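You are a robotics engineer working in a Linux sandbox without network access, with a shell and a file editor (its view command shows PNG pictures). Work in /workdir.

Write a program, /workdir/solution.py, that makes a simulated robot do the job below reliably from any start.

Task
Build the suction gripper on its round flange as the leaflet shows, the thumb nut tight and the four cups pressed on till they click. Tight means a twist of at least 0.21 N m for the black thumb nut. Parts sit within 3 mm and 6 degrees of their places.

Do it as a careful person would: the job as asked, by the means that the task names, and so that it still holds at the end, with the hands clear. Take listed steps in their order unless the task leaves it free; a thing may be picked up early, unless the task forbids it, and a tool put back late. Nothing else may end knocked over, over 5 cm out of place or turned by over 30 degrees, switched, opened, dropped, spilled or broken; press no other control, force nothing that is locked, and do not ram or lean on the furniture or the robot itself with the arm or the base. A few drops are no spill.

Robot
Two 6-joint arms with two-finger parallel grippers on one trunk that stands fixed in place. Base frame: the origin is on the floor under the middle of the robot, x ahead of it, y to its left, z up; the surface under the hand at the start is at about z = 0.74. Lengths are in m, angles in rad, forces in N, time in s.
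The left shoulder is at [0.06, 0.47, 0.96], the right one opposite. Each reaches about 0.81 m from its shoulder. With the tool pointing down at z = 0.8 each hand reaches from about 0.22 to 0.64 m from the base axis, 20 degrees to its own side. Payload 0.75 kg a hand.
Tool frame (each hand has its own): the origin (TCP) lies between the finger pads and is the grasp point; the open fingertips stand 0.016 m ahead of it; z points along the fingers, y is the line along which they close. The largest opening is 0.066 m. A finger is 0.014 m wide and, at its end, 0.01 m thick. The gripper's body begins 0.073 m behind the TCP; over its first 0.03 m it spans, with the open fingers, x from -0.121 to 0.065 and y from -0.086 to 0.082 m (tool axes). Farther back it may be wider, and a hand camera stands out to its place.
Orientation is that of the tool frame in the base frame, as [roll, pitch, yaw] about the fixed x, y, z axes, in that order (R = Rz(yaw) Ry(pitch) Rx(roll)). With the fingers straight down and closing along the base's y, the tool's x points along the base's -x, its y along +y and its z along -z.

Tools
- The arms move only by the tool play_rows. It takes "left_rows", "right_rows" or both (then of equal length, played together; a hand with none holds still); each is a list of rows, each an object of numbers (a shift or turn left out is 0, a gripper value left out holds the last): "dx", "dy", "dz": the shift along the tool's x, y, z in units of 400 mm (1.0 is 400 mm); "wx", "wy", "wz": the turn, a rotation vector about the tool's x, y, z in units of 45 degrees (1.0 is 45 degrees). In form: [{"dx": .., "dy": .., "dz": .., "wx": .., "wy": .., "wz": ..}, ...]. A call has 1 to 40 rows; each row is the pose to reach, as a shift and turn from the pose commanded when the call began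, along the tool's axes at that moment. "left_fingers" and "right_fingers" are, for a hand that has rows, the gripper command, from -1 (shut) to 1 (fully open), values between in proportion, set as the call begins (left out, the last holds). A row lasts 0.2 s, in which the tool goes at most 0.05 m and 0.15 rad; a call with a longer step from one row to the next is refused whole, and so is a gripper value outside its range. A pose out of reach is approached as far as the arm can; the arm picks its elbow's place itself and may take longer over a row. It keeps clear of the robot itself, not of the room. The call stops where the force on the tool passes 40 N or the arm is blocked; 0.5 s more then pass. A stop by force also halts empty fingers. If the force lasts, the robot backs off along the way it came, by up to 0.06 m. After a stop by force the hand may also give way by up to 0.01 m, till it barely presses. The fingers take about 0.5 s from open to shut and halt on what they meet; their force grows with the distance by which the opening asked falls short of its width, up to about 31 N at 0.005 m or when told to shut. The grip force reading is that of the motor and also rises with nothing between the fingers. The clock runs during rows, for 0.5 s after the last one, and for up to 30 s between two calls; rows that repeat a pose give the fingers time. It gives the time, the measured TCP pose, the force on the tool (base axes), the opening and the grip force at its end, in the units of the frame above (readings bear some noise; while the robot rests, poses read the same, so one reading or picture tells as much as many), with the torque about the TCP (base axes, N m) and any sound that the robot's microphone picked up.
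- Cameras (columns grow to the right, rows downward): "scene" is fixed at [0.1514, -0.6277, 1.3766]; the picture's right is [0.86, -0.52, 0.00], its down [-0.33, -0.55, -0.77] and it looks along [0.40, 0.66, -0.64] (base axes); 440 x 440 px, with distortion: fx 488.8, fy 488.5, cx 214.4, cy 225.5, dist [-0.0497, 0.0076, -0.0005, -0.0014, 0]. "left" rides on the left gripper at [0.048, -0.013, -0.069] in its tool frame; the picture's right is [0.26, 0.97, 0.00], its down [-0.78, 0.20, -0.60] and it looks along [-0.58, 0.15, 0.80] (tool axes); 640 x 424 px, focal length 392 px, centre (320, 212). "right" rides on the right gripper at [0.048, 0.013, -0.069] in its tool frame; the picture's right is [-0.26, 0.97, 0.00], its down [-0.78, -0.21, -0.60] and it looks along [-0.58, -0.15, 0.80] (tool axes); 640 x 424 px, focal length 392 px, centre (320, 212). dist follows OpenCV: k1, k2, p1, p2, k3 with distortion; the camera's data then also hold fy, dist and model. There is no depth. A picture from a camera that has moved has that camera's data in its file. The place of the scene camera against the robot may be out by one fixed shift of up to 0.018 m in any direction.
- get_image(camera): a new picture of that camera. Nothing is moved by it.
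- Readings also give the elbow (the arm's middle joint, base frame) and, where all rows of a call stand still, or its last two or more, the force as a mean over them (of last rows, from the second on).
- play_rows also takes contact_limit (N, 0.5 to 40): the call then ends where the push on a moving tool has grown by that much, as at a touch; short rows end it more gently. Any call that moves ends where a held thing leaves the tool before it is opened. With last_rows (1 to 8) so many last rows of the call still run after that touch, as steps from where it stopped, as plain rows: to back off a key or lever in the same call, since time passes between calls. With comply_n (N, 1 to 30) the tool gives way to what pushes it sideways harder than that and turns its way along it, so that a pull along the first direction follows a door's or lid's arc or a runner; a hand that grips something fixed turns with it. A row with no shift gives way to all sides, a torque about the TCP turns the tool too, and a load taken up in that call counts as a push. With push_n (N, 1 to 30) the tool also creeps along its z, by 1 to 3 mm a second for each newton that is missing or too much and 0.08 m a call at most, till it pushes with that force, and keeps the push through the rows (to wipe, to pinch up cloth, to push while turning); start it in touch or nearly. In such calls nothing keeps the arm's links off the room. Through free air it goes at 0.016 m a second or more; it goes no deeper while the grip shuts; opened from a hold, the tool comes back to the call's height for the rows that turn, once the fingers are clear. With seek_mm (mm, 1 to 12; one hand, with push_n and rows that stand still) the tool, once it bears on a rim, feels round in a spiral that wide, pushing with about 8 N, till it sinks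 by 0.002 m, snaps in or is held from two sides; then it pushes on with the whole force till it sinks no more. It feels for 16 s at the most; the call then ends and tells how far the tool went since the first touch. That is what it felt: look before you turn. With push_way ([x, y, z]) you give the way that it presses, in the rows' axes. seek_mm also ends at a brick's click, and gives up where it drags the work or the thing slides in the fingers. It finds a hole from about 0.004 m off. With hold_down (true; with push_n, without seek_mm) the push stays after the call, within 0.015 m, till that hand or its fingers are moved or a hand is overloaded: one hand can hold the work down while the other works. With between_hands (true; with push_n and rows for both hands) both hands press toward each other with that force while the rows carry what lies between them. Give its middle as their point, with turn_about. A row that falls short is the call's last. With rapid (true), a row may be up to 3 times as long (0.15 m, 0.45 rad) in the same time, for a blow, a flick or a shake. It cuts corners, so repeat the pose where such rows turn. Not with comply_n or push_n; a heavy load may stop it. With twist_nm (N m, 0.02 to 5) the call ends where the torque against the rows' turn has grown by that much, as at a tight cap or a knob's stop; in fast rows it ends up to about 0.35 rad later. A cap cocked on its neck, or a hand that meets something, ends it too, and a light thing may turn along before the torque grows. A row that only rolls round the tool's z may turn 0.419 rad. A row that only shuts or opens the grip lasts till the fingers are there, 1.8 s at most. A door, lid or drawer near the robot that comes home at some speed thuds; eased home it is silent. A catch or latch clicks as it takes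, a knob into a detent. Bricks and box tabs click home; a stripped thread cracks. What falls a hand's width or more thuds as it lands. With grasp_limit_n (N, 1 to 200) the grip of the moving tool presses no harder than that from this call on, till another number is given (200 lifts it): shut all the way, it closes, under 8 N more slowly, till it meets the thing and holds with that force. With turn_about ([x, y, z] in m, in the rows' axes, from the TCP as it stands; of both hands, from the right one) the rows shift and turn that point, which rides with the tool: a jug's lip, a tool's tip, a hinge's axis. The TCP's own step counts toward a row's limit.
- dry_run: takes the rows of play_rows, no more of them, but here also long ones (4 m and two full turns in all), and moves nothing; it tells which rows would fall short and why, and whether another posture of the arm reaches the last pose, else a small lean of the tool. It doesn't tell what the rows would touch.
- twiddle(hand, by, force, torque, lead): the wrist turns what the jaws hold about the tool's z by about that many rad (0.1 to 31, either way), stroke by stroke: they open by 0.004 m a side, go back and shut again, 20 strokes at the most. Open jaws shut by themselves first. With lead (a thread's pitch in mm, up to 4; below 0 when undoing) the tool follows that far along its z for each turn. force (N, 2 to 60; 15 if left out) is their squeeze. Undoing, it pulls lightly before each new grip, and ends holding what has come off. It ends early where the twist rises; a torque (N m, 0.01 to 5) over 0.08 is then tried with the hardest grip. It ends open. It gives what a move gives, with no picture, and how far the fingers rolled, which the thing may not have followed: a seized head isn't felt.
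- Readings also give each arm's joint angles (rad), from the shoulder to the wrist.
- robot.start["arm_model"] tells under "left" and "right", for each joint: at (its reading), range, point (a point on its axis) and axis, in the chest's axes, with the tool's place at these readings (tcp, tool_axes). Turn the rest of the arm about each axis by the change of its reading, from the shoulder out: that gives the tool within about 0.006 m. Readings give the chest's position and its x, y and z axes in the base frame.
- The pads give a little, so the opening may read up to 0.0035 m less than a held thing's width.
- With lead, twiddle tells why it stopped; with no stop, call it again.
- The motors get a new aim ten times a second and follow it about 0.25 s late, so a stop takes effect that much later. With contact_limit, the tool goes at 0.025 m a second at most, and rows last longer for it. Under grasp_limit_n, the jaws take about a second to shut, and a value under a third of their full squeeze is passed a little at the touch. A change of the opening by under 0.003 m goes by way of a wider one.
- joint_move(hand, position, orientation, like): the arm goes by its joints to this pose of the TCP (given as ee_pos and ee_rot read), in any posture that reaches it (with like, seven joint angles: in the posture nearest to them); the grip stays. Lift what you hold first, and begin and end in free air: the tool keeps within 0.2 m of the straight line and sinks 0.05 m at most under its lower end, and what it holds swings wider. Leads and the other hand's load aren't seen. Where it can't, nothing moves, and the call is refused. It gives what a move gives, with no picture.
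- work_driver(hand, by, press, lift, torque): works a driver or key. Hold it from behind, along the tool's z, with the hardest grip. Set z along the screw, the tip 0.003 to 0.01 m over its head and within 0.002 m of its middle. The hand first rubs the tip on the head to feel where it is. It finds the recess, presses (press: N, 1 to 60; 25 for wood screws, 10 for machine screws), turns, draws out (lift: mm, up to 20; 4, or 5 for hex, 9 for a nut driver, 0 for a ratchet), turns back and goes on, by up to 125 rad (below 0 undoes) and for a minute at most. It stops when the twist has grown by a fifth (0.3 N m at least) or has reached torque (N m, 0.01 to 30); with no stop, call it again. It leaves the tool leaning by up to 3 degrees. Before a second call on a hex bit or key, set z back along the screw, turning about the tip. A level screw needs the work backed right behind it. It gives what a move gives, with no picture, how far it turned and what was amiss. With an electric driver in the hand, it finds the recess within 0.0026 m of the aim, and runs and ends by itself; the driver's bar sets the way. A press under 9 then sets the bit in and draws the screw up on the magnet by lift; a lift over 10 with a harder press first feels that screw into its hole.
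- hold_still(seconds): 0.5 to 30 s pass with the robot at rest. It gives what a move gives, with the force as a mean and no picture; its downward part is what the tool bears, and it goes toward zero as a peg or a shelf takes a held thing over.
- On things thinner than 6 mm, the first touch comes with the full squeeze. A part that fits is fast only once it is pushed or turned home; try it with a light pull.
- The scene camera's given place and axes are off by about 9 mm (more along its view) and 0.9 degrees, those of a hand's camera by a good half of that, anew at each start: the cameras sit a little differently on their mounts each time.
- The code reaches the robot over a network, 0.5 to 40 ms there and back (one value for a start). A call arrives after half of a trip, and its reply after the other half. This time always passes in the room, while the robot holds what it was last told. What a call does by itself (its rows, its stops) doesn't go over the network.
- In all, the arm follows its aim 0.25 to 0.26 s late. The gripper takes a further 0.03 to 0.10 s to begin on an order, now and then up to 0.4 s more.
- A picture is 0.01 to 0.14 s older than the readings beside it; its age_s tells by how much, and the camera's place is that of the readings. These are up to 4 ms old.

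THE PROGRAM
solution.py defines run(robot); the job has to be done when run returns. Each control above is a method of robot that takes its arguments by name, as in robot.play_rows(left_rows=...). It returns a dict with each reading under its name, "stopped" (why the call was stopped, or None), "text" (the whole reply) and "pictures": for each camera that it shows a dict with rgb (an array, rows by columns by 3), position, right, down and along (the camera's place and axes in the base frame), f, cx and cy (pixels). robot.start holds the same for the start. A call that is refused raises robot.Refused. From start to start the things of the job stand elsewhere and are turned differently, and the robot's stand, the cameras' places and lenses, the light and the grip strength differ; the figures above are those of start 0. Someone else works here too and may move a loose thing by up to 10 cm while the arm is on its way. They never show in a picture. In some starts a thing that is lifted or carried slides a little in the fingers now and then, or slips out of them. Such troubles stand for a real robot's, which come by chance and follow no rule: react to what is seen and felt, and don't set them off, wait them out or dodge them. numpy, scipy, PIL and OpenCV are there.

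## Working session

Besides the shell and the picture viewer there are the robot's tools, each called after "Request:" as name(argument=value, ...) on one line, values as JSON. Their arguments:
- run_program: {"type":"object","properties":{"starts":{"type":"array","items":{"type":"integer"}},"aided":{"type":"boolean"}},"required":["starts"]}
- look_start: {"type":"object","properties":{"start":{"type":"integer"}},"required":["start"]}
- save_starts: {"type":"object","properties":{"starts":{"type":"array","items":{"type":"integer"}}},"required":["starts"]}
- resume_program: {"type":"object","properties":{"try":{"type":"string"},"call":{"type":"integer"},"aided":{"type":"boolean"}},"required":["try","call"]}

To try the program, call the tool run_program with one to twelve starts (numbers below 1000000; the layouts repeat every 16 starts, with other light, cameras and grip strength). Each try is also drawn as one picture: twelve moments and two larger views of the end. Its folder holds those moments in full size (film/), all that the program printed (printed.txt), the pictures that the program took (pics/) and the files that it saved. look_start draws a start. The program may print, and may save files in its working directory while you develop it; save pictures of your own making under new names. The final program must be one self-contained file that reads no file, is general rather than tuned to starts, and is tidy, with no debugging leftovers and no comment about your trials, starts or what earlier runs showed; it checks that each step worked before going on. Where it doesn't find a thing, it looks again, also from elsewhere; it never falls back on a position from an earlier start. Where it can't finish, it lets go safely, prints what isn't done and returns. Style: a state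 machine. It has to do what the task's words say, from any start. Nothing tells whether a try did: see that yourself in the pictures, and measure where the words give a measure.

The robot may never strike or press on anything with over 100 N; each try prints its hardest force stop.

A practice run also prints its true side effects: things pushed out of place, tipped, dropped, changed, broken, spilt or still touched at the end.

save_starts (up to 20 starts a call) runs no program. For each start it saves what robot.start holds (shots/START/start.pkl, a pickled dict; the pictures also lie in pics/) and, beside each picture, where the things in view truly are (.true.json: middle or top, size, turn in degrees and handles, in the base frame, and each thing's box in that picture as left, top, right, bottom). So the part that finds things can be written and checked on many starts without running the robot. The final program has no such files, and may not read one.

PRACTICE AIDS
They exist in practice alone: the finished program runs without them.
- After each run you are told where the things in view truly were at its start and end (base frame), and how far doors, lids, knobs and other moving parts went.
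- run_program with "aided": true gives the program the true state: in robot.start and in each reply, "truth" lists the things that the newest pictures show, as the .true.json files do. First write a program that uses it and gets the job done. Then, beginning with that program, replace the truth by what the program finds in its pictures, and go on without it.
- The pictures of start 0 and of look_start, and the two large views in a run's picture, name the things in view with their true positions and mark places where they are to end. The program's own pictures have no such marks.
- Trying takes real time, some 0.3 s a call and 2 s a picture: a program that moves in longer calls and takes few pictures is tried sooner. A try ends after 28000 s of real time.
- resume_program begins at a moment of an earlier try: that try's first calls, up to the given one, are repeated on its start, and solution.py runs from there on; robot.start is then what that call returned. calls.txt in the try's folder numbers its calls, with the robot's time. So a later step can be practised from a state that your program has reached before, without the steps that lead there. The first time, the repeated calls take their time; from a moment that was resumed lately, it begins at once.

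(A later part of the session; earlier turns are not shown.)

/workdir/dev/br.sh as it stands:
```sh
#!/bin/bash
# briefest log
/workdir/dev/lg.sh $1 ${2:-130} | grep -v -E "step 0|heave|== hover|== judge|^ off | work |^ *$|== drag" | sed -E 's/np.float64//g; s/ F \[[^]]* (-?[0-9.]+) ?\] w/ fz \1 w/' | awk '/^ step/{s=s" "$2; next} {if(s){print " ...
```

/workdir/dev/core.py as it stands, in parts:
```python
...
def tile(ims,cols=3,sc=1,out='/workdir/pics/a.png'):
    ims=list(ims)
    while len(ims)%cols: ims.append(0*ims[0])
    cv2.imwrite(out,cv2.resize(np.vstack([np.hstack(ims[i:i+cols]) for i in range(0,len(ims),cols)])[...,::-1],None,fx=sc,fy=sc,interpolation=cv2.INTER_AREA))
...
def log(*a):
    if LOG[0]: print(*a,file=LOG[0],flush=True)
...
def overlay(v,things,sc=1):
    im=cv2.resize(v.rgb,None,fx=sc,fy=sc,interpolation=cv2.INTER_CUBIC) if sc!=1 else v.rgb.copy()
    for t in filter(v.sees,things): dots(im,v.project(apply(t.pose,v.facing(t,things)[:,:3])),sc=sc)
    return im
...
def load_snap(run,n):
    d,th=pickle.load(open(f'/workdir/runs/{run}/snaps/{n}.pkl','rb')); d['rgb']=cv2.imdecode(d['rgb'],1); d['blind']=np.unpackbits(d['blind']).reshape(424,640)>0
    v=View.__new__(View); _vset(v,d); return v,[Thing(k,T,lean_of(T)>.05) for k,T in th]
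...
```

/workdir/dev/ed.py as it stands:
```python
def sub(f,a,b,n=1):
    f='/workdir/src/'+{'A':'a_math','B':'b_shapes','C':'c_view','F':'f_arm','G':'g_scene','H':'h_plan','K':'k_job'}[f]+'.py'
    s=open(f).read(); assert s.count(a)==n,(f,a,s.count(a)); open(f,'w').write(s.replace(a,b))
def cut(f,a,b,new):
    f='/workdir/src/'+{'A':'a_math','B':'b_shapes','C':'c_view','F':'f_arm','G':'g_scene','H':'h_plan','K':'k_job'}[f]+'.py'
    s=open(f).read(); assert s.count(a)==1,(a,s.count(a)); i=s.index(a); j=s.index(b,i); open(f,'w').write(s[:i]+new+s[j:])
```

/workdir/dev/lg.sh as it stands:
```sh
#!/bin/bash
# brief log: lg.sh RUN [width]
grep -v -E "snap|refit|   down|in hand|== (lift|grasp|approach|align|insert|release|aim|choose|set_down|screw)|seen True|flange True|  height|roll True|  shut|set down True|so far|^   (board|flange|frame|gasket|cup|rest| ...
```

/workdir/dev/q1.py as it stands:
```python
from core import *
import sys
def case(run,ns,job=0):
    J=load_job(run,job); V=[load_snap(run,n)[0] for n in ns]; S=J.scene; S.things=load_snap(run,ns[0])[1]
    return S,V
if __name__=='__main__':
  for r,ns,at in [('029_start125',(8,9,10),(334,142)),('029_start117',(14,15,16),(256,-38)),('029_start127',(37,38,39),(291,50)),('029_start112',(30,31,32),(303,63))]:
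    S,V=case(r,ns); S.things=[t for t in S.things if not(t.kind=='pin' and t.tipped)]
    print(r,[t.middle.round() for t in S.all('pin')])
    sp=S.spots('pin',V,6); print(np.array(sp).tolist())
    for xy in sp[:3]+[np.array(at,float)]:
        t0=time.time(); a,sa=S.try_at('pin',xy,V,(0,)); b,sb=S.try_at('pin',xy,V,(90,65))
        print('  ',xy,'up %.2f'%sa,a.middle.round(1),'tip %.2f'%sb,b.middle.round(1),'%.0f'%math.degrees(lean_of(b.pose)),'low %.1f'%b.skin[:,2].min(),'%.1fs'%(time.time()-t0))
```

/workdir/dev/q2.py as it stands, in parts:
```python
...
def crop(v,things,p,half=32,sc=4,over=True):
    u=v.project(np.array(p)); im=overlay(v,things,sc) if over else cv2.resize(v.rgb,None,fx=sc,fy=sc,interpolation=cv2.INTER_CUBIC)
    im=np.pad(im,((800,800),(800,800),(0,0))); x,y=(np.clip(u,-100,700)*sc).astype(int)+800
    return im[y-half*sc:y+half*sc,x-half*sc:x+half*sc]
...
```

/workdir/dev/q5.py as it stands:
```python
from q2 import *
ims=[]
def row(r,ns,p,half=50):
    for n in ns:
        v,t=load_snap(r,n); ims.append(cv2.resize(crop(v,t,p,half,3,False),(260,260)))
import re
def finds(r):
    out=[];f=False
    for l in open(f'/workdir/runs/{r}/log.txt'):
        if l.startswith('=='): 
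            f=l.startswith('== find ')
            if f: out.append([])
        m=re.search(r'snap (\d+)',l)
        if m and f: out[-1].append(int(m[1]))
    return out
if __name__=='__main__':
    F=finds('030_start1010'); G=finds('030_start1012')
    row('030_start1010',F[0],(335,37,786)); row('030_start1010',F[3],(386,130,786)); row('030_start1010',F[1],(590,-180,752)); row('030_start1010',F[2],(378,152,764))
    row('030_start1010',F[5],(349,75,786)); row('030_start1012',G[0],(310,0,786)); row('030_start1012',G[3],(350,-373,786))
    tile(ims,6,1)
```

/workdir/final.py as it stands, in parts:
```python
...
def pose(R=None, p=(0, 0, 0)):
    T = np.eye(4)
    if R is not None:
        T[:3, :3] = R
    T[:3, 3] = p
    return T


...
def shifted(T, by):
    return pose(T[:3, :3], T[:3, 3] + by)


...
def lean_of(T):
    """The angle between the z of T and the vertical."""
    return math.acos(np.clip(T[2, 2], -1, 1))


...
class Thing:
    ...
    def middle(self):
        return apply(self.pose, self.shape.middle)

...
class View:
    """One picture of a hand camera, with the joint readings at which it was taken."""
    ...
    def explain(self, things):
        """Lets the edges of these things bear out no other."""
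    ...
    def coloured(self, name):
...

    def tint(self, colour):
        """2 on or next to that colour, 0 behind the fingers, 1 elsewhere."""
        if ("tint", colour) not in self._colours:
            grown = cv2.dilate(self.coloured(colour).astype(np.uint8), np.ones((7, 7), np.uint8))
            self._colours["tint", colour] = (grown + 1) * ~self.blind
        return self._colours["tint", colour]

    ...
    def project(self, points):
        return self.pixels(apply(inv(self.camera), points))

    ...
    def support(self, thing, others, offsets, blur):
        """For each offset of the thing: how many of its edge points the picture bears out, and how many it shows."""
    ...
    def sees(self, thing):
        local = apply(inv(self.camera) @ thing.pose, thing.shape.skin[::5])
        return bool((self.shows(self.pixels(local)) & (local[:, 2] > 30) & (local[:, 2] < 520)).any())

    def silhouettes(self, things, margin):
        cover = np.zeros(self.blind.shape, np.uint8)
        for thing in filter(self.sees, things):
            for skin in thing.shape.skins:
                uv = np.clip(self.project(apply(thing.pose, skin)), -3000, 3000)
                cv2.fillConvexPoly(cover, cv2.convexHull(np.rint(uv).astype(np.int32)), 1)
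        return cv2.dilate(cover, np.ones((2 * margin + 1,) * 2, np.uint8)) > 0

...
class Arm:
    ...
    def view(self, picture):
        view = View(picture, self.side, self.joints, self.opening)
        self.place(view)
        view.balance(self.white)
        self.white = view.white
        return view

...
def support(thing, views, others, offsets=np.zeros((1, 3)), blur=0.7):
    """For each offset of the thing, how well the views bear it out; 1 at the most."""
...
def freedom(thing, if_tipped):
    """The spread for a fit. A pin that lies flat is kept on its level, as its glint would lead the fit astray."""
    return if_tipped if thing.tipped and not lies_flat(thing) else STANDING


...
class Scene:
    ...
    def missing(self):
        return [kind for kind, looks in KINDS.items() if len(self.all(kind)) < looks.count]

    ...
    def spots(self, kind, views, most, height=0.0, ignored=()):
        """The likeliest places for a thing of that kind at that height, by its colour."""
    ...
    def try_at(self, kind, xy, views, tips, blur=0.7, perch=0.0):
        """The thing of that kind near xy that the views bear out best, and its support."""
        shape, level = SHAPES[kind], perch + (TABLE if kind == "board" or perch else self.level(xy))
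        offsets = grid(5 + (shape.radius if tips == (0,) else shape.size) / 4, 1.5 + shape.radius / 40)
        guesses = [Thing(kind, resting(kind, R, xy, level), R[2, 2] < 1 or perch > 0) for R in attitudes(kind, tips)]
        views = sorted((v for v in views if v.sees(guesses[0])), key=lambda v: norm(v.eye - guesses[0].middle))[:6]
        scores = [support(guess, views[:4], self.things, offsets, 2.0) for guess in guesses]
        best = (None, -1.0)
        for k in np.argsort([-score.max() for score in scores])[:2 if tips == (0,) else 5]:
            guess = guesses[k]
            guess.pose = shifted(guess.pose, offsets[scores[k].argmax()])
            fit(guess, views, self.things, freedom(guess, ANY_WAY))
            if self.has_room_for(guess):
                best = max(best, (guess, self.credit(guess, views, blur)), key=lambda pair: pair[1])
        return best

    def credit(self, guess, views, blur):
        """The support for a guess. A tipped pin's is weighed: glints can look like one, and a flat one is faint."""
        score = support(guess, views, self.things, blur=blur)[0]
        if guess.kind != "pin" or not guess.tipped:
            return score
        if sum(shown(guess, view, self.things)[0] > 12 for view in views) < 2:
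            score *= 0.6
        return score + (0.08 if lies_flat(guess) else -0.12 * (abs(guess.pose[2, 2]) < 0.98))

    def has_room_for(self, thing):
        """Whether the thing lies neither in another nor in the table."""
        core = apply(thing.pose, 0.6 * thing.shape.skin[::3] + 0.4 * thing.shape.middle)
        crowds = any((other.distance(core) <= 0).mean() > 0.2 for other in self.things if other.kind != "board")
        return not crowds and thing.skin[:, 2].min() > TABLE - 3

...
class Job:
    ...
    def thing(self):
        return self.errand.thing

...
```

```bash
cd /workdir/dev; export OMP_NUM_THREADS=1; python3 - <<'EOF'
from q2 import *
S,V=case('032_start1029',(107,108,109))
t,s=S.try_at('cup',np.array([532.,-314]),V,KINDS['cup'].tips); print(s,[support(t,[v],S.things) for v in V],[support(t,[v],S.things,blur=2.0) for v in V])
ims=[]
for v in V:
    ims+=[crop(v,[t],t.middle,40,5,False),crop(v,[t],t.middle,40,5)]
    w=View.__new__(View); w.__dict__.update(v.__dict__); w.rgb=np.dstack([v.coloured('orange')*255,v.coloured('wood')*255,v.coloured('mat')*100]).astype(np.uint8); ims.append(crop(w,[t],t.middle,40,5,False))
tile(ims,3,1)
EOF
```

```text
0.5819858381887636 [array([0.503]), array([0.545]), array([0.576])] [array([0.408]), array([0.463]), array([0.521])]
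```

View /workdir/pics/a.png

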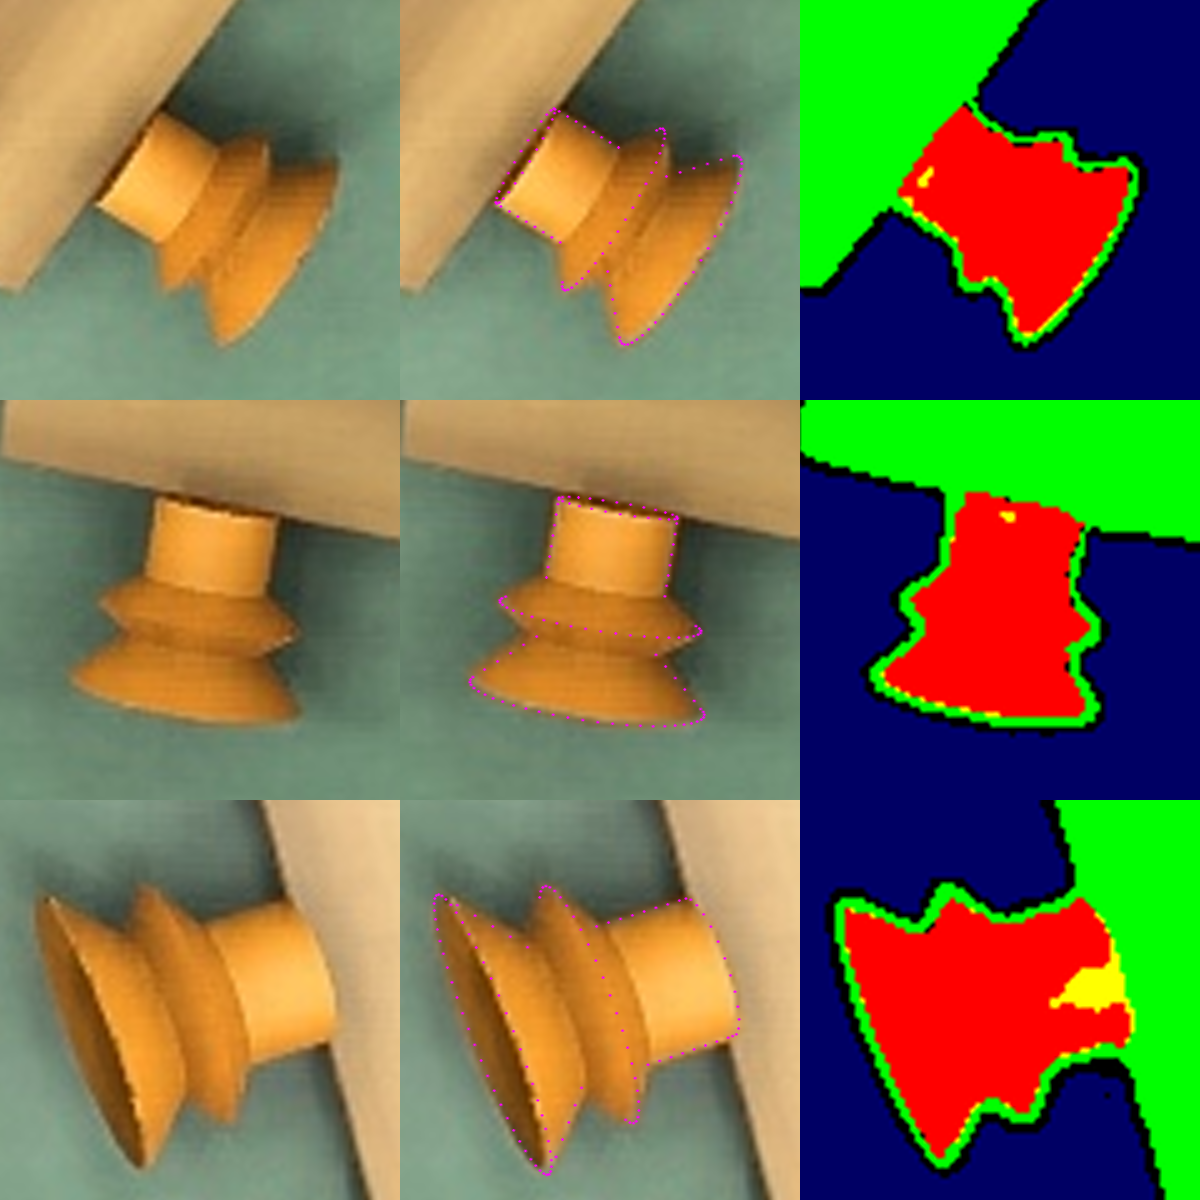

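```bash
cd /workdir; for r in 1022 1023; do echo "#### $r"; bash dev/br.sh 032_start$r 150 | grep -v -E "CHECK \[\('(pin|gasket|frame|washer|cup)', \(-?[01]\.[0-9]\)\)|errand none|aside|stalls 1( 2)?$|  shove \[" | awk '/on flange/{n++; if(n>1) next} !/on flange/{n=0} {print}' | head -90; done
```

```text
#### 1022
== survey 0 t 0
 errand l pin (494,154) cost 0.4 take 0.4 lean 0 open 16 slant 0 -> seat
 errand l pin (517,103) cost 1.4 take 0.9 lean 14 open 16 slant 14 -> seat
 FORCED DROP pin [516. 103. 781.]
== recover 87 t 168
 slipped fz -2. w0.0
== find 91 t 173
 found pin [535.1 111.1 743.9] lean 90
 errand l pin (535,111) cost 11.2 take 1.6 lean 14 open 0 slant 0 -> shove [-20. 35. 0.]
== shove 102 t 212
 shove [2.2 1.1 3. ] fz -2.6 w0.1
 shove [ 0.7 -0.1 1.2] fz -3.2 w0.1
 shove [ 0.2 -0.1 1.1] fz -2.7 w0.1
 shove [0.2 0.3 1. ] fz -1.9 w0.1
== find 113 t 227
 found pin [521.9 137. 744. ] lean 90
 errand l pin (521,137) cost 18.4 take 1.8 lean 19 open 16 slant 70 -> [295. 370.] 90
== leave 140 t 269
== find 145 t 274
 found pin [290. 370.4 744. ] lean 90
 errand l pin (290,370) cost 12.6 take 6.3 lean 44 open 16 slant 45 -> seat
 errand l gasket (282,132) cost 2.9 take 1.6 lean 22 open 16 slant 22 -> seat
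 errand l frame (440,311) cost 0.1 take 0.1 lean 0 open 15 slant 0 -> seat
 seen False [0. 0. 0.] sup -0.00
== find 242 t 422
 found frame [513.7 356.6 757.7] lean 0
 errand l frame (513,356) cost 0.1 take 0.1 lean 0 open 15 slant 0 -> seat
 FORCED DROP frame [423. 143. 845.] off [ 23. -11. 59.]
== recover 263 t 458
 slipped fz 0.9 w0.1
== find 267 t 462
 on flange frame [399. 87. 786.] 0.30 lean 91
== find 273 t 476
 on flange frame [463. 106. 791.] 0.31 lean 25
== find 282 t 527
 on flange frame [462. 110. 784.] 0.25 lean 24
== find 311 t 627
 on flange frame [463. 108. 787.] 0.47 lean 29
 found frame [463. 107.8 787.4] lean 29
 errand l frame (462,107) cost 6.7 take 6.1 lean 13 open 15 slant 14 -> seat
 errand l washer (289,23) cost 0.2 take 0.2 lean 0 open 16 slant 0 -> seat
 errand l nut (290,-145) cost 6.1 take 4.2 lean 29 open 16 slant 29 -> seat
 FORCED DROP nut [400. 154. 818.]
   stalls 1 1 1 2 3 4
== draw_out 472 t 956
 flange False [0. 0. 0. 0.] sup -0.01
 flight stopped : the arm was blocked fz -6.5 w31.4
 flight stopped : the arm was blocked fz -7.7 w31.3
 flight stopped : the arm was blocked fz -7.9 w31.3
 flight stopped : the arm was blocked fz -6.4 w30.2
 flight stopped : the arm was blocked fz -7.2 w30.2
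 flight stopped : the arm was blocked fz -7.8 w29.9
 flight stopped : the arm was blocked fz -8. w29.9
 flight stopped : the arm was blocked fz -7.3 w29.9
 flight stopped : the arm was blocked fz -8.5 w29.9
 flight stopped : the arm was blocked fz 0.6 w30.3
== put_back 554 t 1198
== leave 564 t 1248
 errand r nut (290,-154) cost 11.1 take 3.1 lean 0 open 16 slant 0 -> [305. 0.] 0
== leave 592 t 1292
 errand l nut (305,0) cost 0.3 take 0.3 lean 0 open 16 slant 0 -> seat
 flange False [0. 0. 0. 0.] sup -0.02
Traceback (most recent call last):
 File "/workdir/dev/core.py", line 88, in run
 try: fn(Counted(robot))
 ~~^^^^^^^^^^^^^^^^
 File "solution.py", line 7, in run
 core.with_drops(J,flight,rng); core.drops_over(J,over,rng); J.run()
 ~~~~~^^
 File "/workdir/src/k_job.py", line 48, in run
 state = state()
 File "/workdir/dev/core.py", line 156, in align
 if self.thing.kind not in kinds: return plain(self)
 ~~~~~^^^^^^
 File "/workdir/src/k_job.py", line 462, in align
 found = self.view_work(arm)
 File "/workdir/src/k_job.py", line 154, in view_work
 if not any(self.scene.regain(self.flange, self.look_round(stations)) for stations in ROUNDS):
 ~~~^^^^^^^^^^^^^^^^^^^^^^^^^^^^^^^^^^^^^^^^^^^^^^^^^^^^^^^^^^^^^^^^^^^^^^^^^^^^^^^^^^
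 File "/workdir/src/k_job.py", line 154, in <genexpr>
 if not any(self.scene.regain(self.flange, self.look_round(stations)) for stations in ROUNDS):
 ~~~~~~~~~~~~~~~^^^^^^^^^^
 File "/workdir/src/k_job.py", line 129, in look_round
 views.append(self.look(arm))
 ~~~~~~~~~^^^^^
 File "/workdir/src/k_job.py", line 111, in look
 view = arm.look()
 File "/workdir/src/f_arm.py", line 217, in look
 return self.view(self.listen(self.robot.get_image(camera=self.side))["pictures"][self.side])
 ~~~~~~~~~~~~~~~~~~~~^^^^^^^^^^^^^^^^^^
#### 1023
== survey 0 t 0
 errand l flange (556,67) cost 17.4 take 2.2 lean 30 open 15 slant 29 -> [405. 330.] 0
 drag [-22.01 20.38 0. ] 563.78
== recover 48 t 120
 slipped fz -0.2 w0.0
== find_base 52 t 125
 errand l flange (532,87) cost 13.6 take 3.1 lean 22 open 16 slant 22 -> [405. 330.] 0
 drag [-24.65 24.84 0. ] 570.33
 FORCED DROP flange [505. 114. 798.]
 flight stopped None fz -1.9 w0.2
== recover 81 t 166
 slipped fz -1.9 w0.2
== find_base 85 t 171
 errand l flange (501,112) cost 9.4 take 1.0 lean 7 open 16 slant 7 -> [405. 330.] 0
 drag [-11.32 9.83 0. ] 549.06
== leave 155 t 254
 errand l pin (272,136) cost 0.1 take 0.1 lean 0 open 16 slant 0 -> seat
 FORCED DROP pin [434. 329. 781.]
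   stalls 1 1 2 1 2 3 4
== draw_out 197 t 313
   stalls 1 2 3 4
== draw_out 214 t 337
 errand l pin (423,113) cost 0.2 take 0.2 lean 0 open 16 slant 0 -> seat
 errand l gasket (301,-18) cost 0.8 take 0.8 lean 0 open 16 slant 0 -> seat
   stalls 1 1
 errand l frame (565,329) cost 0.4 take 0.4 lean 0 open 15 slant 0 -> seat
 FORCED DROP frame [436. 313. 850.] off [ 28. -16. 64.]
== recover 346 t 508
 slipped fz 0.4 w0.0
== find 350 t 513
 on flange frame [425. 294. 782.] 0.30 lean 177
== find 356 t 526
 on flange frame [383. 254. 883.] 0.25 lean 91
== find 365 t 576
 on flange frame [420. 289. 792.] 0.22 lean 25
== find 394 t 676
 on flange frame [424. 288. 782.] 0.26 lean 178
== find 429 t 799
 on flange frame [489. 331. 803.] 0.23 lean 178
== find 439 t 854
 on flange frame [420. 290. 792.] 0.21 lean 24
== find 468 t 955
 on flange frame [424. 292. 782.] 0.26 lean 179
== find 503 t 1078
 on flange frame [489. 348. 758.] 0.23 lean 178
== find 513 t 1133
 on flange frame [420. 289. 792.] 0.22 lean 25
== find 542 t 1233
Traceback (most recent call last):
 File "/workdir/dev/core.py", line 88, in run
 try: fn(Counted(robot))
 ~~^^^^^^^^^^^^^^^^
 File "solution.py", line 7, in run
 core.with_drops(J,flight,rng); core.drops_over(J,over,rng); J.run()
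 ~~~~~^^
 File "/workdir/src/k_job.py", line 48, in run
 state = state()
 File "/workdir/src/k_job.py", line 220, in find
 views = self.look_round(ROUNDS[self.searches % 2])
 File "/workdir/src/k_job.py", line 128, in look_round
 self.travel(arm, self.station(arm, *station), None if self.hold is not None else WIDEST)
 ~~~~~~~~~~~^^^^^^^^^^^^^^^^^^^^^^^^^^^^^^^^^^^^^^^^^^^^^^^^^^^^^^^^^^^^^^^^^^^^^^^^^^^^^
 File "/workdir/src/k_job.py", line 103, in travel
 self.park(other)
 ~~~~~~~~~^^^^^^^
 File "/workdir/src/k_job.py", line 98, in park
 self.fly(arm, T)
 ~~~~~~~~^^^^^^^^
 File "/workdir/src/k_job.py", line 89, in fly
 arrived = arm.move(*self.planner.way(arm, T, clearance + (25 if arm.load else 0)), opening=opening)
 File "/workdir/src/f_arm.py", line 169, in move
 File "/workdir/src/f_arm.py", line 158, in follow
 if not self.play(aims + aims[-1:], **options):
 ~~~~~~~~~^^^^^^^^^^^^^^^^^^^^^^^^^^^^^
 File "/workdir/dev/core.py", line 140, in play
 if job.hold is None or arm is not job.arm or job.thing.kind not in kinds: left[0]=None; return plain(arm,path,opening,**o)
 ~~~~~^^^^^^^^^^^^^^^^^^^^^^
 File "/workdir/src/f_arm.py", line 113, in play
 self.reply = self.listen(self.robot.play_rows(**{self.side + "_rows": rows}, **options))
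 ~~~~~~~~~~~~~~~~~~~~^^^^^^^^^^^^^^^^^^^^^^^^^^^^^^^^^^^^^^^^^^
 File "/workdir/dev/core.py", line 60, in call
 if s.n>MOST_CALLS[0] or time.time()-s.t0>MOST_CALLS[1]: raise TimeoutError('dev guard')
 ^^^^^^^^^^^^^^^^^^^^^^^^^^^^^^^
TimeoutError: dev guard
```

```bash
cd /workdir/dev; export OMP_NUM_THREADS=1; awk '/FORCED DROP nut/,/== draw_out/' ../runs/032_start1022/log.txt | cut -c1-140 | tail -22; python3 - <<'EOF'
from q5 import *
F=finds('032_start1023'); G=finds('032_start1022'); H=finds('032_start1020'); print(F[:2],G[3:6],H[1:3])
ims=[]
for r,ns in (('032_start1023',F[1][:3]),('032_start1022',G[5][:3]),('032_start1020',H[2][:3])):
  for n in ns:
    v,t=load_snap(r,n); ims.append(overlay(v,t))
tile(ims,3,.75)
EOF
```

```text
    down 2.5 [ 0.4 -0.5 -0.3] fz 5.2
    down 2 [ 0.5 -0.5  0.3] fz 0.2
    down 2 [ 0.5 -0.4  0.4] fz -2.6
    down 2 [ 0.5 -0.4  0.3] fz 0.8
== insert 461 t 934
  step 0 [ 0.7 -0.2 14.4] F [-5.5  3.2  7.3] M [ 0.02  0.31 -0.06] w 30.7 g 27 
  step 1 [ 1.3 -0.1 14.4] F [-3.1  2.8  3.4] M [ 0.15  0.25 -0.08] w 30.7 g 27 
  step 0 [ 1.3 -0.1 14.4] F [-2.5  2.3  6.2] M [0.05 0.19 0.03] w 30.7 g 27 
  step 1 [ 1.5 -0.3 14.3] F [-4.3  3.1  2.4] M [ 0.   -0.05  0.05] w 30.7 g 27 
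  step 0 [ 1.5 -0.3 14.3] F [-4.3  1.7  3.8] M [ 0.06 -0.01  0.09] w 30.7 g 27 
  step 0 [ 1.6 -0.2 14.3] F [-4.5  1.7  5.8] M [-0.05  0.03  0.02] w 30.7 g 27 
  step 1 [ 1.7 -0.3 14.3] F [-4.8  2.5  7.9] M [-0.02  0.    0.01] w 30.7 g 27 
  step 2 [ 2.7 -0.7 14.4] F [-2.7  2.   6.2] M [ 0.09  0.12 -0.01] w 30.7 g 27 
  step 3 [ 2.6 -0.9 14.3] F [-4.2  0.8  4.4] M [-0.1   0.01  0.07] w 30.6 g 26 
  step 4 [ 1.9 -0.7 14.2] F [-3.3  2.7 12. ] M [-0.07  0.23 -0.07] w 30.7 g 27 
== judge 471 t 956
    refit 0.14 0.48
  in hand [ 0.345  0.066  9.459 -0.001 -0.038  0.001] w 30.7
     [snap 112]
  flange True [ 1.223 -1.17   0.046 -0.009] sup 0.74
  off [-2.  -4.1  5.7]
== draw_out 472 t 956
[[52, 53, 54], [55, 56, 57, 58]] [[47, 48, 49], [53, 54, 55], [56, 57, 58, 59]] [[53, 54, 55], [56, 57, 58, 59]]
```

View /workdir/pics/a.png

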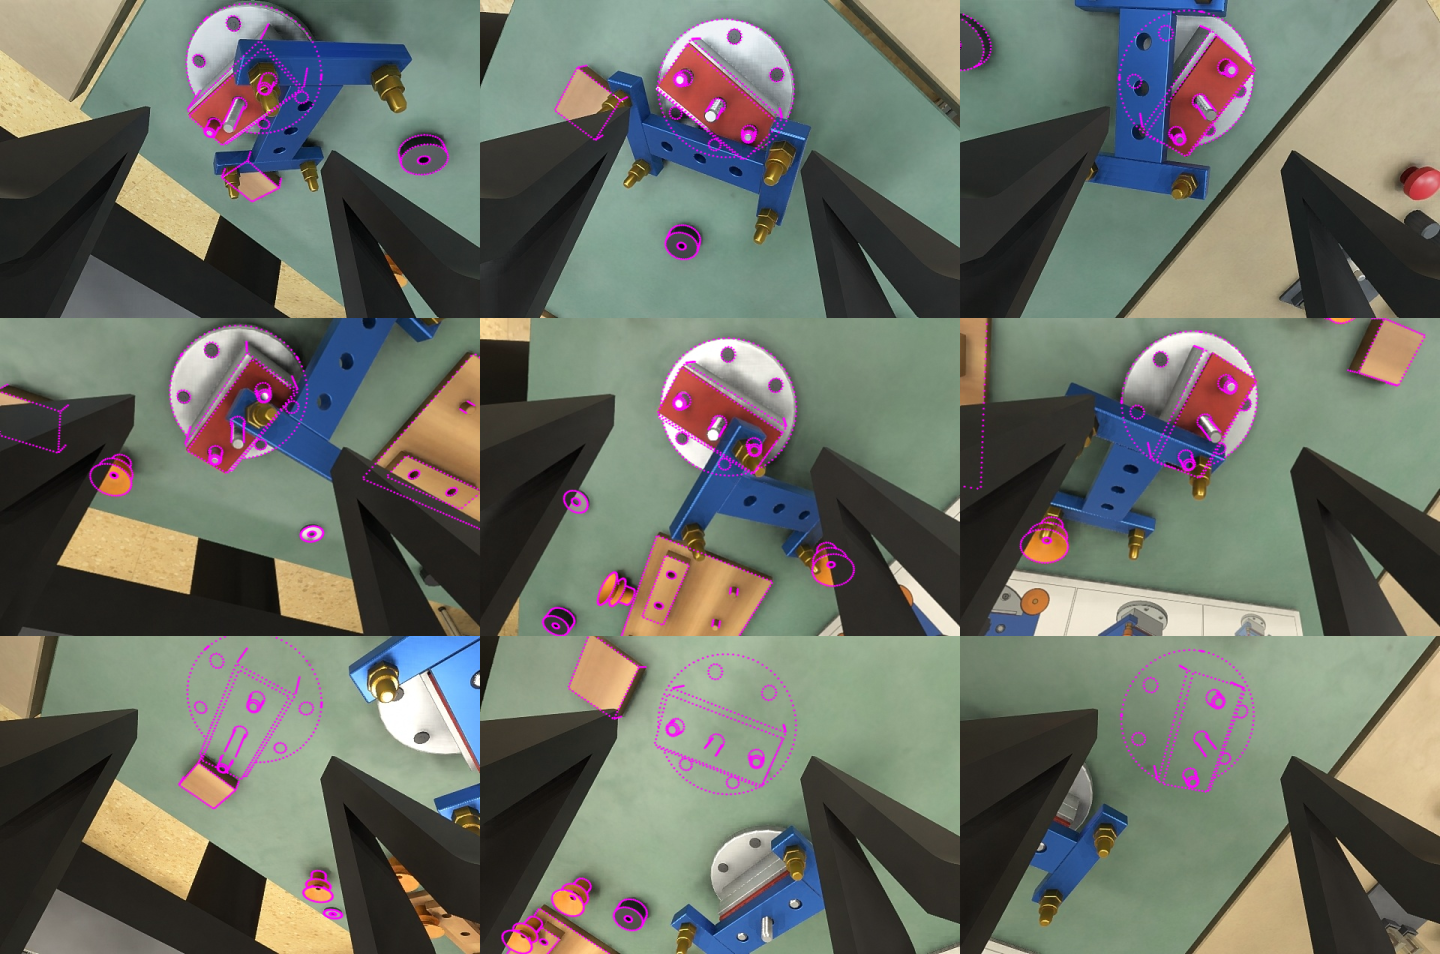

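```bash
cd /workdir; sed -n 1,60p src/b_shapes.py; sed -n 118,122p src/b_shapes.py; grep -n "^def \|^import\|^from" src/a_math.py; grep -h "on flange" runs/029*/log.txt runs/03*/log.txt | awk '$(NF-2)>0.35' | wc -l; grep -l "on flange" runs/0*/log.txt
```

```text
# ---------------------------------------------------------------- shapes


def ring(x, y, z, r, spacing=2.0):
    """Points and tangents of a level circle."""
    n = max(14, int(2 * math.pi * r / spacing))
    a = (np.arange(n) + 0.5) * 2 * math.pi / n
    return np.c_[x + r * np.cos(a), y + r * np.sin(a), z + 0 * a, -np.sin(a), np.cos(a), 0 * a]


def line(a, b, spacing=2.5):
    """Points and tangents of a straight edge."""
    a, b = np.array(a, float), np.array(b, float)
    n = max(2, int(norm(b - a) / spacing))
    u = (np.arange(n)[:, None] + 0.5) / n
    return np.c_[a + (b - a) * u, np.tile(unit(b - a), (n, 1))]


def outline(x0, x1, y0, y1, z, spacing=2.5):
    c = [(x0, y0, z), (x1, y0, z), (x1, y1, z), (x0, y1, z)]
    return np.vstack([line(c[i - 1], c[i], spacing) for i in range(4)])


def uprights(x0, x1, y0, y1, z0, z1):
    return np.vstack([line((x, y, z0), (x, y, z1)) for x in (x0, x1) for y in (y0, y1)])


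class Shape:
    """A solid of boxes (x0, x1, y0, y1, z0, z1) and cones (x, y, r0, r1, z0, z1), and its edges."""

    def __init__(self, edges, boxes=(), cones=(), period=0.0, bore=np.zeros((0, 6))):
        self.edges = np.vstack(edges)
        self.bore = bore        # an edge at the bottom of a funnel in its top
        self.boxes = np.array(boxes, float).reshape(-1, 6)
        self.cones = np.array(cones, float).reshape(-1, 6)
        self.period = period    # the turn after which it looks the same; 0 if it is round
        rims = [np.vstack([outline(*b[:4], z, 5) for z in b[4:]]) for b in self.boxes]
        rims += [np.vstack([ring(x, y, z0, r0), ring(x, y, z1, r1)]) for x, y, r0, r1, z0, z1 in self.cones]
        self.seams = np.vstack(rims)    # all edges of its pieces, also those that are too faint for a fit
        self.flanks = np.array([(x, y, r0 + (r1 - r0) * (z - z0) / (z1 - z0), z, (r1 - r0) / (z1 - z0))
                                for x, y, r0, r1, z0, z1 in self.cones if z1 - z0 > 4.5
                                for z in np.arange(z0 + 0.8, z1 - 0.5, 1.5)]).reshape(-1, 5).T
        self.skins = [rim[:, :3] for rim in rims]
        self.skin = np.vstack(self.skins)
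        self.height = self.skin[:, 2].max()
        self.radius = norm(self.skin[:, :2], axis=1).max()
        self.middle = np.array([0, 0, self.height / 2])
        self.size = math.hypot(self.radius, self.height / 2)

    def contours(self, eye, seams=False):
        """The fixed edges and the silhouette lines of the cones that the eye sees."""
        x, y, r, z, slope = self.flanks
        ex, ey = eye[0] - x, eye[1] - y
        cosine = (r + slope * (eye[2] - z)) / (np.hypot(ex, ey) + 1e-9)
        angles = np.arctan2(ey, ex) + np.array([[-1], [1]]) * np.arccos(np.minimum(np.maximum(cosine, -1), 1))
        c, s = np.cos(angles), np.sin(angles)
        flanks = np.stack([x + r * c, y + r * s, z + 0 * c, slope * c, slope * s, 1 + 0 * c], -1)
        edges = np.concatenate([self.edges, *flanks[:, np.abs(cosine) < 1]] + [self.seams] * seams)
        return np.concatenate([edges[~self.hides(edges[:, :3], eye)],
        + [ring(x, y, 35.3, 3.4) for x, y in BARBS],
        boxes=[(-45, 45, -15.9, 15.9, 0, 11.3), (-64.8, -45, -45.7, 45.7, 0, 11.3), (45, 64.8, -45.7, 45.7, 0, 11.3)],
        cones=[c for x, y in BARBS for c in ((x, y, 6.05, 6.05, 17, 24.9), (x, y, 3.4, 3.4, 24.9, 35.3),
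                                             (x, y, 7.5, 7.5, 12.6, 17))], period=math.pi),
    "washer": Shape([ring(0, 0, 4, 12, 1.5), ring(0, 0, 4, 4.1, 1.2)], cones=[(0, 0, 12, 12, 0, 4)]),
8:import math
9:from collections import Counter
10:from contextlib import contextmanager
11:from dataclasses import dataclass, field, replace
12:from itertools import product
14:import cv2
15:import numpy as np
25:def rot_x(a):
30:def rot_y(a):
35:def rot_z(a):
40:def rot(vector):
44:def rotvec(R):
52:def pose(R=None, p=(0, 0, 0)):
60:def inv(T):
64:def apply(T, points):
68:def shifted(T, by):
72:def nudged(T, twist):
77:def gap(A, B):
82:def carry(a, b):
89:def unit(v):
93:def wrap(a, period=2 * math.pi):
97:def heading(v):
101:def lean_of(T):
106:def turn_onto(a, b):
124:def forward(side, q):
134:def inverse(side, T):
147:def read_pose(reply, side):
346
runs/025_start67/log.txt
runs/029_start112/log.txt
runs/029_start113/log.txt
runs/029_start117/log.txt
runs/029_start120/log.txt
runs/029_start121/log.txt
runs/029_start125/log.txt
runs/029_start127/log.txt
runs/030_start1008/log.txt
runs/030_start1009/log.txt
runs/030_start1010/log.txt
runs/030_start1012/log.txt
runs/030_start1014/log.txt
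runs/030_start1015/log.txt
runs/032_start1016/log.txt
runs/032_start1017/log.txt
runs/032_start1018/log.txt
runs/032_start1020/log.txt
runs/032_start1021/log.txt
runs/032_start1022/log.txt
runs/032_start1023/log.txt
runs/032_start1026/log.txt
runs/032_start1028/log.txt
runs/032_start1029/log.txt
```

```bash
cd /workdir/dev; cat > _e.py <<'EOF'
from ed import *
sub('A','import numpy as np\n','import numpy as np\nfrom scipy.spatial.transform import Rotation\n')
sub('B','''        self.skin = np.vstack(self.skins)
''','''        self.skin = np.vstack(self.skins)
        self.body = np.vstack(self.skins[:len(self.boxes) or None])     # the part of that which is of one colour
''')
sub('C','''    def tint(self, colour):
''','''    def remoteness(self, colour, known):
        """For each pixel, how far off it a thing of that colour can be: in sight or, less likely, hidden."""
        alike = self.silhouettes([thing for thing in known if KINDS[thing.kind].colour == colour], 2)
        hidden = np.pad((self.blind | self.silhouettes(known, 1))[1:-1, 1:-1], 1, constant_values=True)
        to_colour, to_hidden = (cv2.distanceTransform((~mask).astype(np.uint8), cv2.DIST_L2, 3)
                                for mask in (self.coloured(colour) & ~alike, hidden))
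        return np.minimum(to_colour, np.minimum(to_hidden + 5, 30))

    def tint(self, colour):
''')
cut('G','''        best = (None, -1.0)
''','''    def credit(''','''        for guess, score in zip(guesses, scores):
            guess.pose = shifted(guess.pose, offsets[score.argmax()])
        order = np.argsort([-score.max() for score in scores])[:2 if tips == (0,) else 5]
        return self.best_of([guesses[k] for k in order], views, blur)

    def try_any_way(self, kind, middle, views):
        """Like try_at for a thing in any attitude. Random poses are jiggled till all of it falls on its colour."""
        shape, random = SHAPES[kind], np.random.default_rng(0)
        guess = Thing(kind, pose(None, middle - shape.middle))
        views = sorted(filter(lambda view: view.sees(guess), views), key=lambda view: norm(view.eye - middle))[:5]
        known = [thing for thing in self.things if thing.kind != "board"]
        maps = [view.remoteness(KINDS[kind].colour, known) for view in views]
        points = shape.body[::1 + len(shape.body) // 50] - shape.middle
        R, p, misfit = Rotation.random(200, random).as_matrix(), np.tile(middle, (200, 1)), np.full(200, math.inf)
        for scale in np.geomspace(0.5, 0.02, 150):
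            new_R = Rotation.from_rotvec(random.normal(0, scale, p.shape)).as_matrix() @ R
            new_p = p + random.normal(0, scale * 0.6 * shape.size, p.shape)
            placed = points @ new_R.transpose(0, 2, 1) + new_p[:, None]
            new = sum(view.at(away, view.project(placed)).mean(1) for view, away in zip(views, maps))
            new += np.maximum(TABLE - placed[..., 2].min(1), 0)
            better = new < misfit
            R[better], p[better], misfit[better] = new_R[better], new_p[better], new[better]
        picks = []
        for k in np.argsort(misfit):
            if all(norm(p[k] - p[j]) + 30 * norm(R[k, :, 2] - R[j, :, 2]) > 6 for j in picks):
                picks.append(k)
        log('     carve', kind, middle.round(), misfit[picks[:8]].round(1))  # dev
        return self.best_of([Thing(kind, pose(R[k], p[k] - R[k] @ shape.middle), True) for k in picks[:8]], views)

    def best_of(self, guesses, views, blur=0.7):
        """Fits the guesses. Returns the one that the views bear out best, and its support."""
        best = (None, -1.0)
        for guess in guesses:
            fit(guess, views, self.things, freedom(guess, ANY_WAY))
            if self.has_room_for(guess):
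                best = max(best, (guess, self.credit(guess, views, blur)), key=lambda pair: pair[1])
        return best

''')
EOF
python3 _e.py; cat > q6.py <<'EOF'
# offline: try_any_way on all recorded searches for coloured things
from q1 import *
import re
def cases(r):
    L=open(f'/workdir/runs/{r}/log.txt').read().split('\n== '); out=[]
    for b in L:
        if b.startswith('find '):
            ns=[int(x) for x in re.findall(r'snap (\d+)',b)]; fo=re.findall(r'found (\w+) \[(.*?)\] lean (\d+)',b); fl=re.findall(r'on flange (\w+) \[(.*?)\] (\S+) lean (\d+)',b)
            out.append((b.split('\n')[0],ns,fo,fl))
    return out
def prep(r,ns,fo):
    S,V=case(r,ns)
    if fo: S.things=S.things[:-len(fo)]
    for v in V: v.explain(S.things)
    return S,V
if __name__=='__main__':
  for r in sys.argv[1:]:
    n=0
    for name,ns,fo,fl in cases(r):
        if not ns: continue
        S,V=prep(r,ns,fo)
        for kind in S.missing():
            if KINDS[kind].colour in('metal','wood') or (fo and fo[0][2]=='0' and not fl): continue
            n+=1
            if n>4: continue
            t0=time.time(); sp=[np.r_[xy,TABLE+h+KINDS[kind].level] for h in(0,25,50) for xy in S.spots(kind,V,1,h)]
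            res=[S.try_any_way(kind,m,V) for m in sp]
            print(r,name,kind,'| was',[(f[1].split(),f[2]) for f in fo],fl[0][2] if fl else '','| now',[('%.2f'%s,t.middle.round().astype(int).tolist(),round(math.degrees(lean_of(t.pose)))) for t,s in res if t],'%.0fs'%(time.time()-t0),flush=True)
EOF
export OMP_NUM_THREADS=1 OPENBLAS_NUM_THREADS=1; (timeout 500 python3 q6.py 032_start1017 032_start1018 032_start1021 032_start1026 032_start1016 030_start1008 030_start1009 > o0.txt 2>&1 &); timeout 500 python3 q6.py 032_start1023 032_start1022 032_start1028 032_start1029; sleep 20; cat o0.txt
```

```text
032_start1023 find 350 t 513 frame | was [] 0.30 | now [('0.60', [422, 288, 794], 32), ('0.62', [422, 289, 793], 31), ('0.47', [422, 288, 793], 35)] 7s
032_start1023 find 356 t 526 frame | was [] 0.25 | now [('0.59', [421, 289, 793], 31), ('0.34', [422, 287, 789], 30), ('0.25', [420, 289, 789], 27)] 9s
032_start1023 find 365 t 576 frame | was [] 0.22 | now [('0.33', [423, 291, 790], 31), ('0.45', [422, 288, 794], 35), ('0.14', [425, 295, 785], 13)] 10s
032_start1023 find 394 t 676 frame | was [] 0.26 | now [('0.55', [422, 289, 793], 32), ('0.19', [419, 295, 787], 24), ('0.41', [423, 287, 795], 33)] 10s
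032_start1022 find 267 t 462 frame | was [] 0.30 | now [('0.60', [463, 108, 789], 29), ('0.59', [464, 107, 788], 29), ('0.44', [464, 109, 788], 29)] 8s
032_start1022 find 273 t 476 frame | was [] 0.31 | now [('0.59', [463, 107, 787], 29), ('0.59', [463, 107, 787], 29), ('0.54', [463, 107, 788], 30)] 9s
032_start1022 find 282 t 527 frame | was [] 0.25 | now [('0.58', [463, 108, 788], 28), ('0.57', [463, 107, 788], 29), ('0.51', [462, 108, 790], 29)] 11s
032_start1022 find 311 t 627 frame | was [(['463.', '107.8', '787.4'], '29')] 0.47 | now [('0.36', [463, 108, 788], 28), ('0.40', [463, 107, 786], 27), ('0.16', [459, 114, 784], 24)] 10s
032_start1028 find 299 t 553 frame | was [(['324.6', '11.2', '804.9'], '0')] 0.50 | now [('0.06', [343, 13, 789], 68), ('0.11', [336, 13, 790], 29), ('0.06', [342, 14, 789], 75)] 8s
032_start1028 find 418 t 760 nut | was [(['210.5', '-30.1', '755.7'], '90')]  | now [('0.09', [342, -5, 788], 80), ('0.08', [342, -6, 804], 105), ('0.17', [337, -10, 804], 64)] 5s
032_start1029 find 417 t 685 nut | was [(['303.4', '23.6', '806.3'], '1')] 0.45 | now [('0.13', [190, 92, 767], 79), ('0.56', [289, 110, 872], 115)] 4s
032_start1029 find 647 t 1134 cup | was []  | now [('0.53', [533, -310, 753], 76), ('0.53', [533, -310, 753], 76), ('0.54', [533, -310, 753], 76)] 5s
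032_start1029 find 653 t 1146 cup | was [] 0.03 | now [] 0s
032_start1029 find 663 t 1175 cup | was []  | now [('0.48', [531, -311, 755], 76), ('0.57', [532, -311, 753], 76), ('0.43', [533, -310, 755], 66)] 5s
032_start1017 find 625 t 1050 cup | was [(['458.4', '214.1', '764.'], '179')] 0.68 | now [('0.67', [458, 214, 764], 179), ('0.48', [458, 216, 761], 171), ('0.47', [457, 216, 763], 170)] 5s
032_start1017 find 865 t 1454 cup | was [(['318.2', '206.7', '752.8'], '72')]  | now [('0.66', [318, 207, 752], 73), ('0.66', [318, 207, 752], 72), ('0.68', [318, 207, 753], 72)] 4s
032_start1017 find 887 t 1523 cup | was [(['280.5', '205.8', '752.7'], '71')]  | now [('0.70', [281, 206, 753], 69), ('0.70', [281, 206, 753], 72), ('0.70', [281, 206, 753], 72)] 4s
032_start1017 find 908 t 1585 cup | was [(['268.4', '229.', '752.9'], '72')]  | now [('0.71', [269, 229, 753], 72), ('0.71', [268, 229, 753], 72), ('0.71', [269, 229, 753], 72)] 5s
032_start1018 find 662 t 1368 cup | was [] 0.09 | now [] 0s
032_start1018 find 670 t 1388 cup | was [(['337.8', '95.6', '825.3'], '7')] 0.61 | now [('0.34', [235, 63, 753], 58), ('0.32', [243, 65, 760], 62), ('0.64', [338, 95, 825], 0)] 5s
032_start1021 find 345 t 579 frame | was [(['446.7', '204.6', '766.3'], '2')] 0.51 | now [('0.66', [447, 204, 767], 8), ('0.57', [448, 203, 767], 10), ('0.66', [447, 204, 767], 8)] 7s
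032_start1021 find 517 t 862 nut | was [(['405.9', '271.', '805.9'], '1')] 0.50 | now [('0.00', [310, 226, 770], 64), ('0.00', [313, 228, 777], 77)] 3s
032_start1026 find 221 t 430 gasket | was [(['359.4', '8.', '766.1'], '59')] 0.57 | now [('0.59', [361, 8, 766], 59), ('0.60', [361, 8, 766], 59)] 4s
032_start1026 find 243 t 502 gasket | was [(['388.5', '11.8', '775.6'], '68')]  | now [('0.24', [370, 10, 777], 57), ('0.23', [371, 10, 776], 56), ('0.28', [366, 8, 776], 56)] 6s
032_start1026 find 253 t 542 gasket | was [(['367.', '-1.5', '777.'], '70')]  | now [('0.25', [369, 11, 778], 57), ('0.26', [370, 10, 778], 61), ('0.26', [370, 10, 777], 59)] 5s
032_start1026 find 263 t 583 gasket | was [(['373.4', '10.3', '752.7'], '0')] 0.50 | now [('0.52', [374, 10, 755], 174), ('0.53', [374, 10, 755], 173), ('0.52', [374, 10, 756], 176)] 5s
032_start1016 find 609 t 1031 cup | was [] 0.02 | now [] 0s
032_start1016 find 616 t 1046 cup | was [] 0.01 | now [('0.03', [711, 32, 760], 82), ('0.00', [641, 54, 856], 112)] 2s
032_start1016 find 625 t 1080 cup | was [] 0.01 | now [('0.09', [717, 36, 757], 162), ('0.06', [687, 31, 777], 40)] 4s
032_start1016 find 654 t 1159 cup | was [] 0.03 | now [('0.06', [679, -6, 850], 150)] 2s
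030_start1008 find 289 t 526 gasket | was [(['473.8', '87.3', '774.7'], '67')]  | now [('0.69', [471, 87, 778], 68), ('0.63', [470, 87, 780], 67), ('0.70', [471, 87, 778], 68)] 5s
030_start1008 find 316 t 600 gasket | was [] 0.19 | now [('0.58', [456, 87, 778], 63), ('0.58', [456, 87, 777], 63), ('0.58', [456, 87, 777], 63)] 5s
030_start1008 find 322 t 613 gasket | was [] 0.41 | now [('0.59', [456, 86, 778], 118), ('0.14', [457, 89, 777], 93), ('0.10', [456, 88, 779], 84)] 8s
030_start1008 find 351 t 712 gasket | was [(['454.2', '84.1', '780.6'], '56')] 0.64 | now [] 1s
030_start1009 find 448 t 832 nut | was [(['472.7', '211.6', '755.7'], '91')]  | now [('0.63', [473, 212, 756], 91), ('0.62', [473, 212, 756], 91), ('0.22', [209, -110, 804], 50)] 4s
030_start1009 find 702 t 1352 cup | was [(['350.7', '174.6', '812.1'], '0')] 0.64 | now [('0.20', [355, 179, 816], 53), ('0.19', [351, 175, 822], 160), ('0.23', [351, 175, 822], 161)] 6s
```

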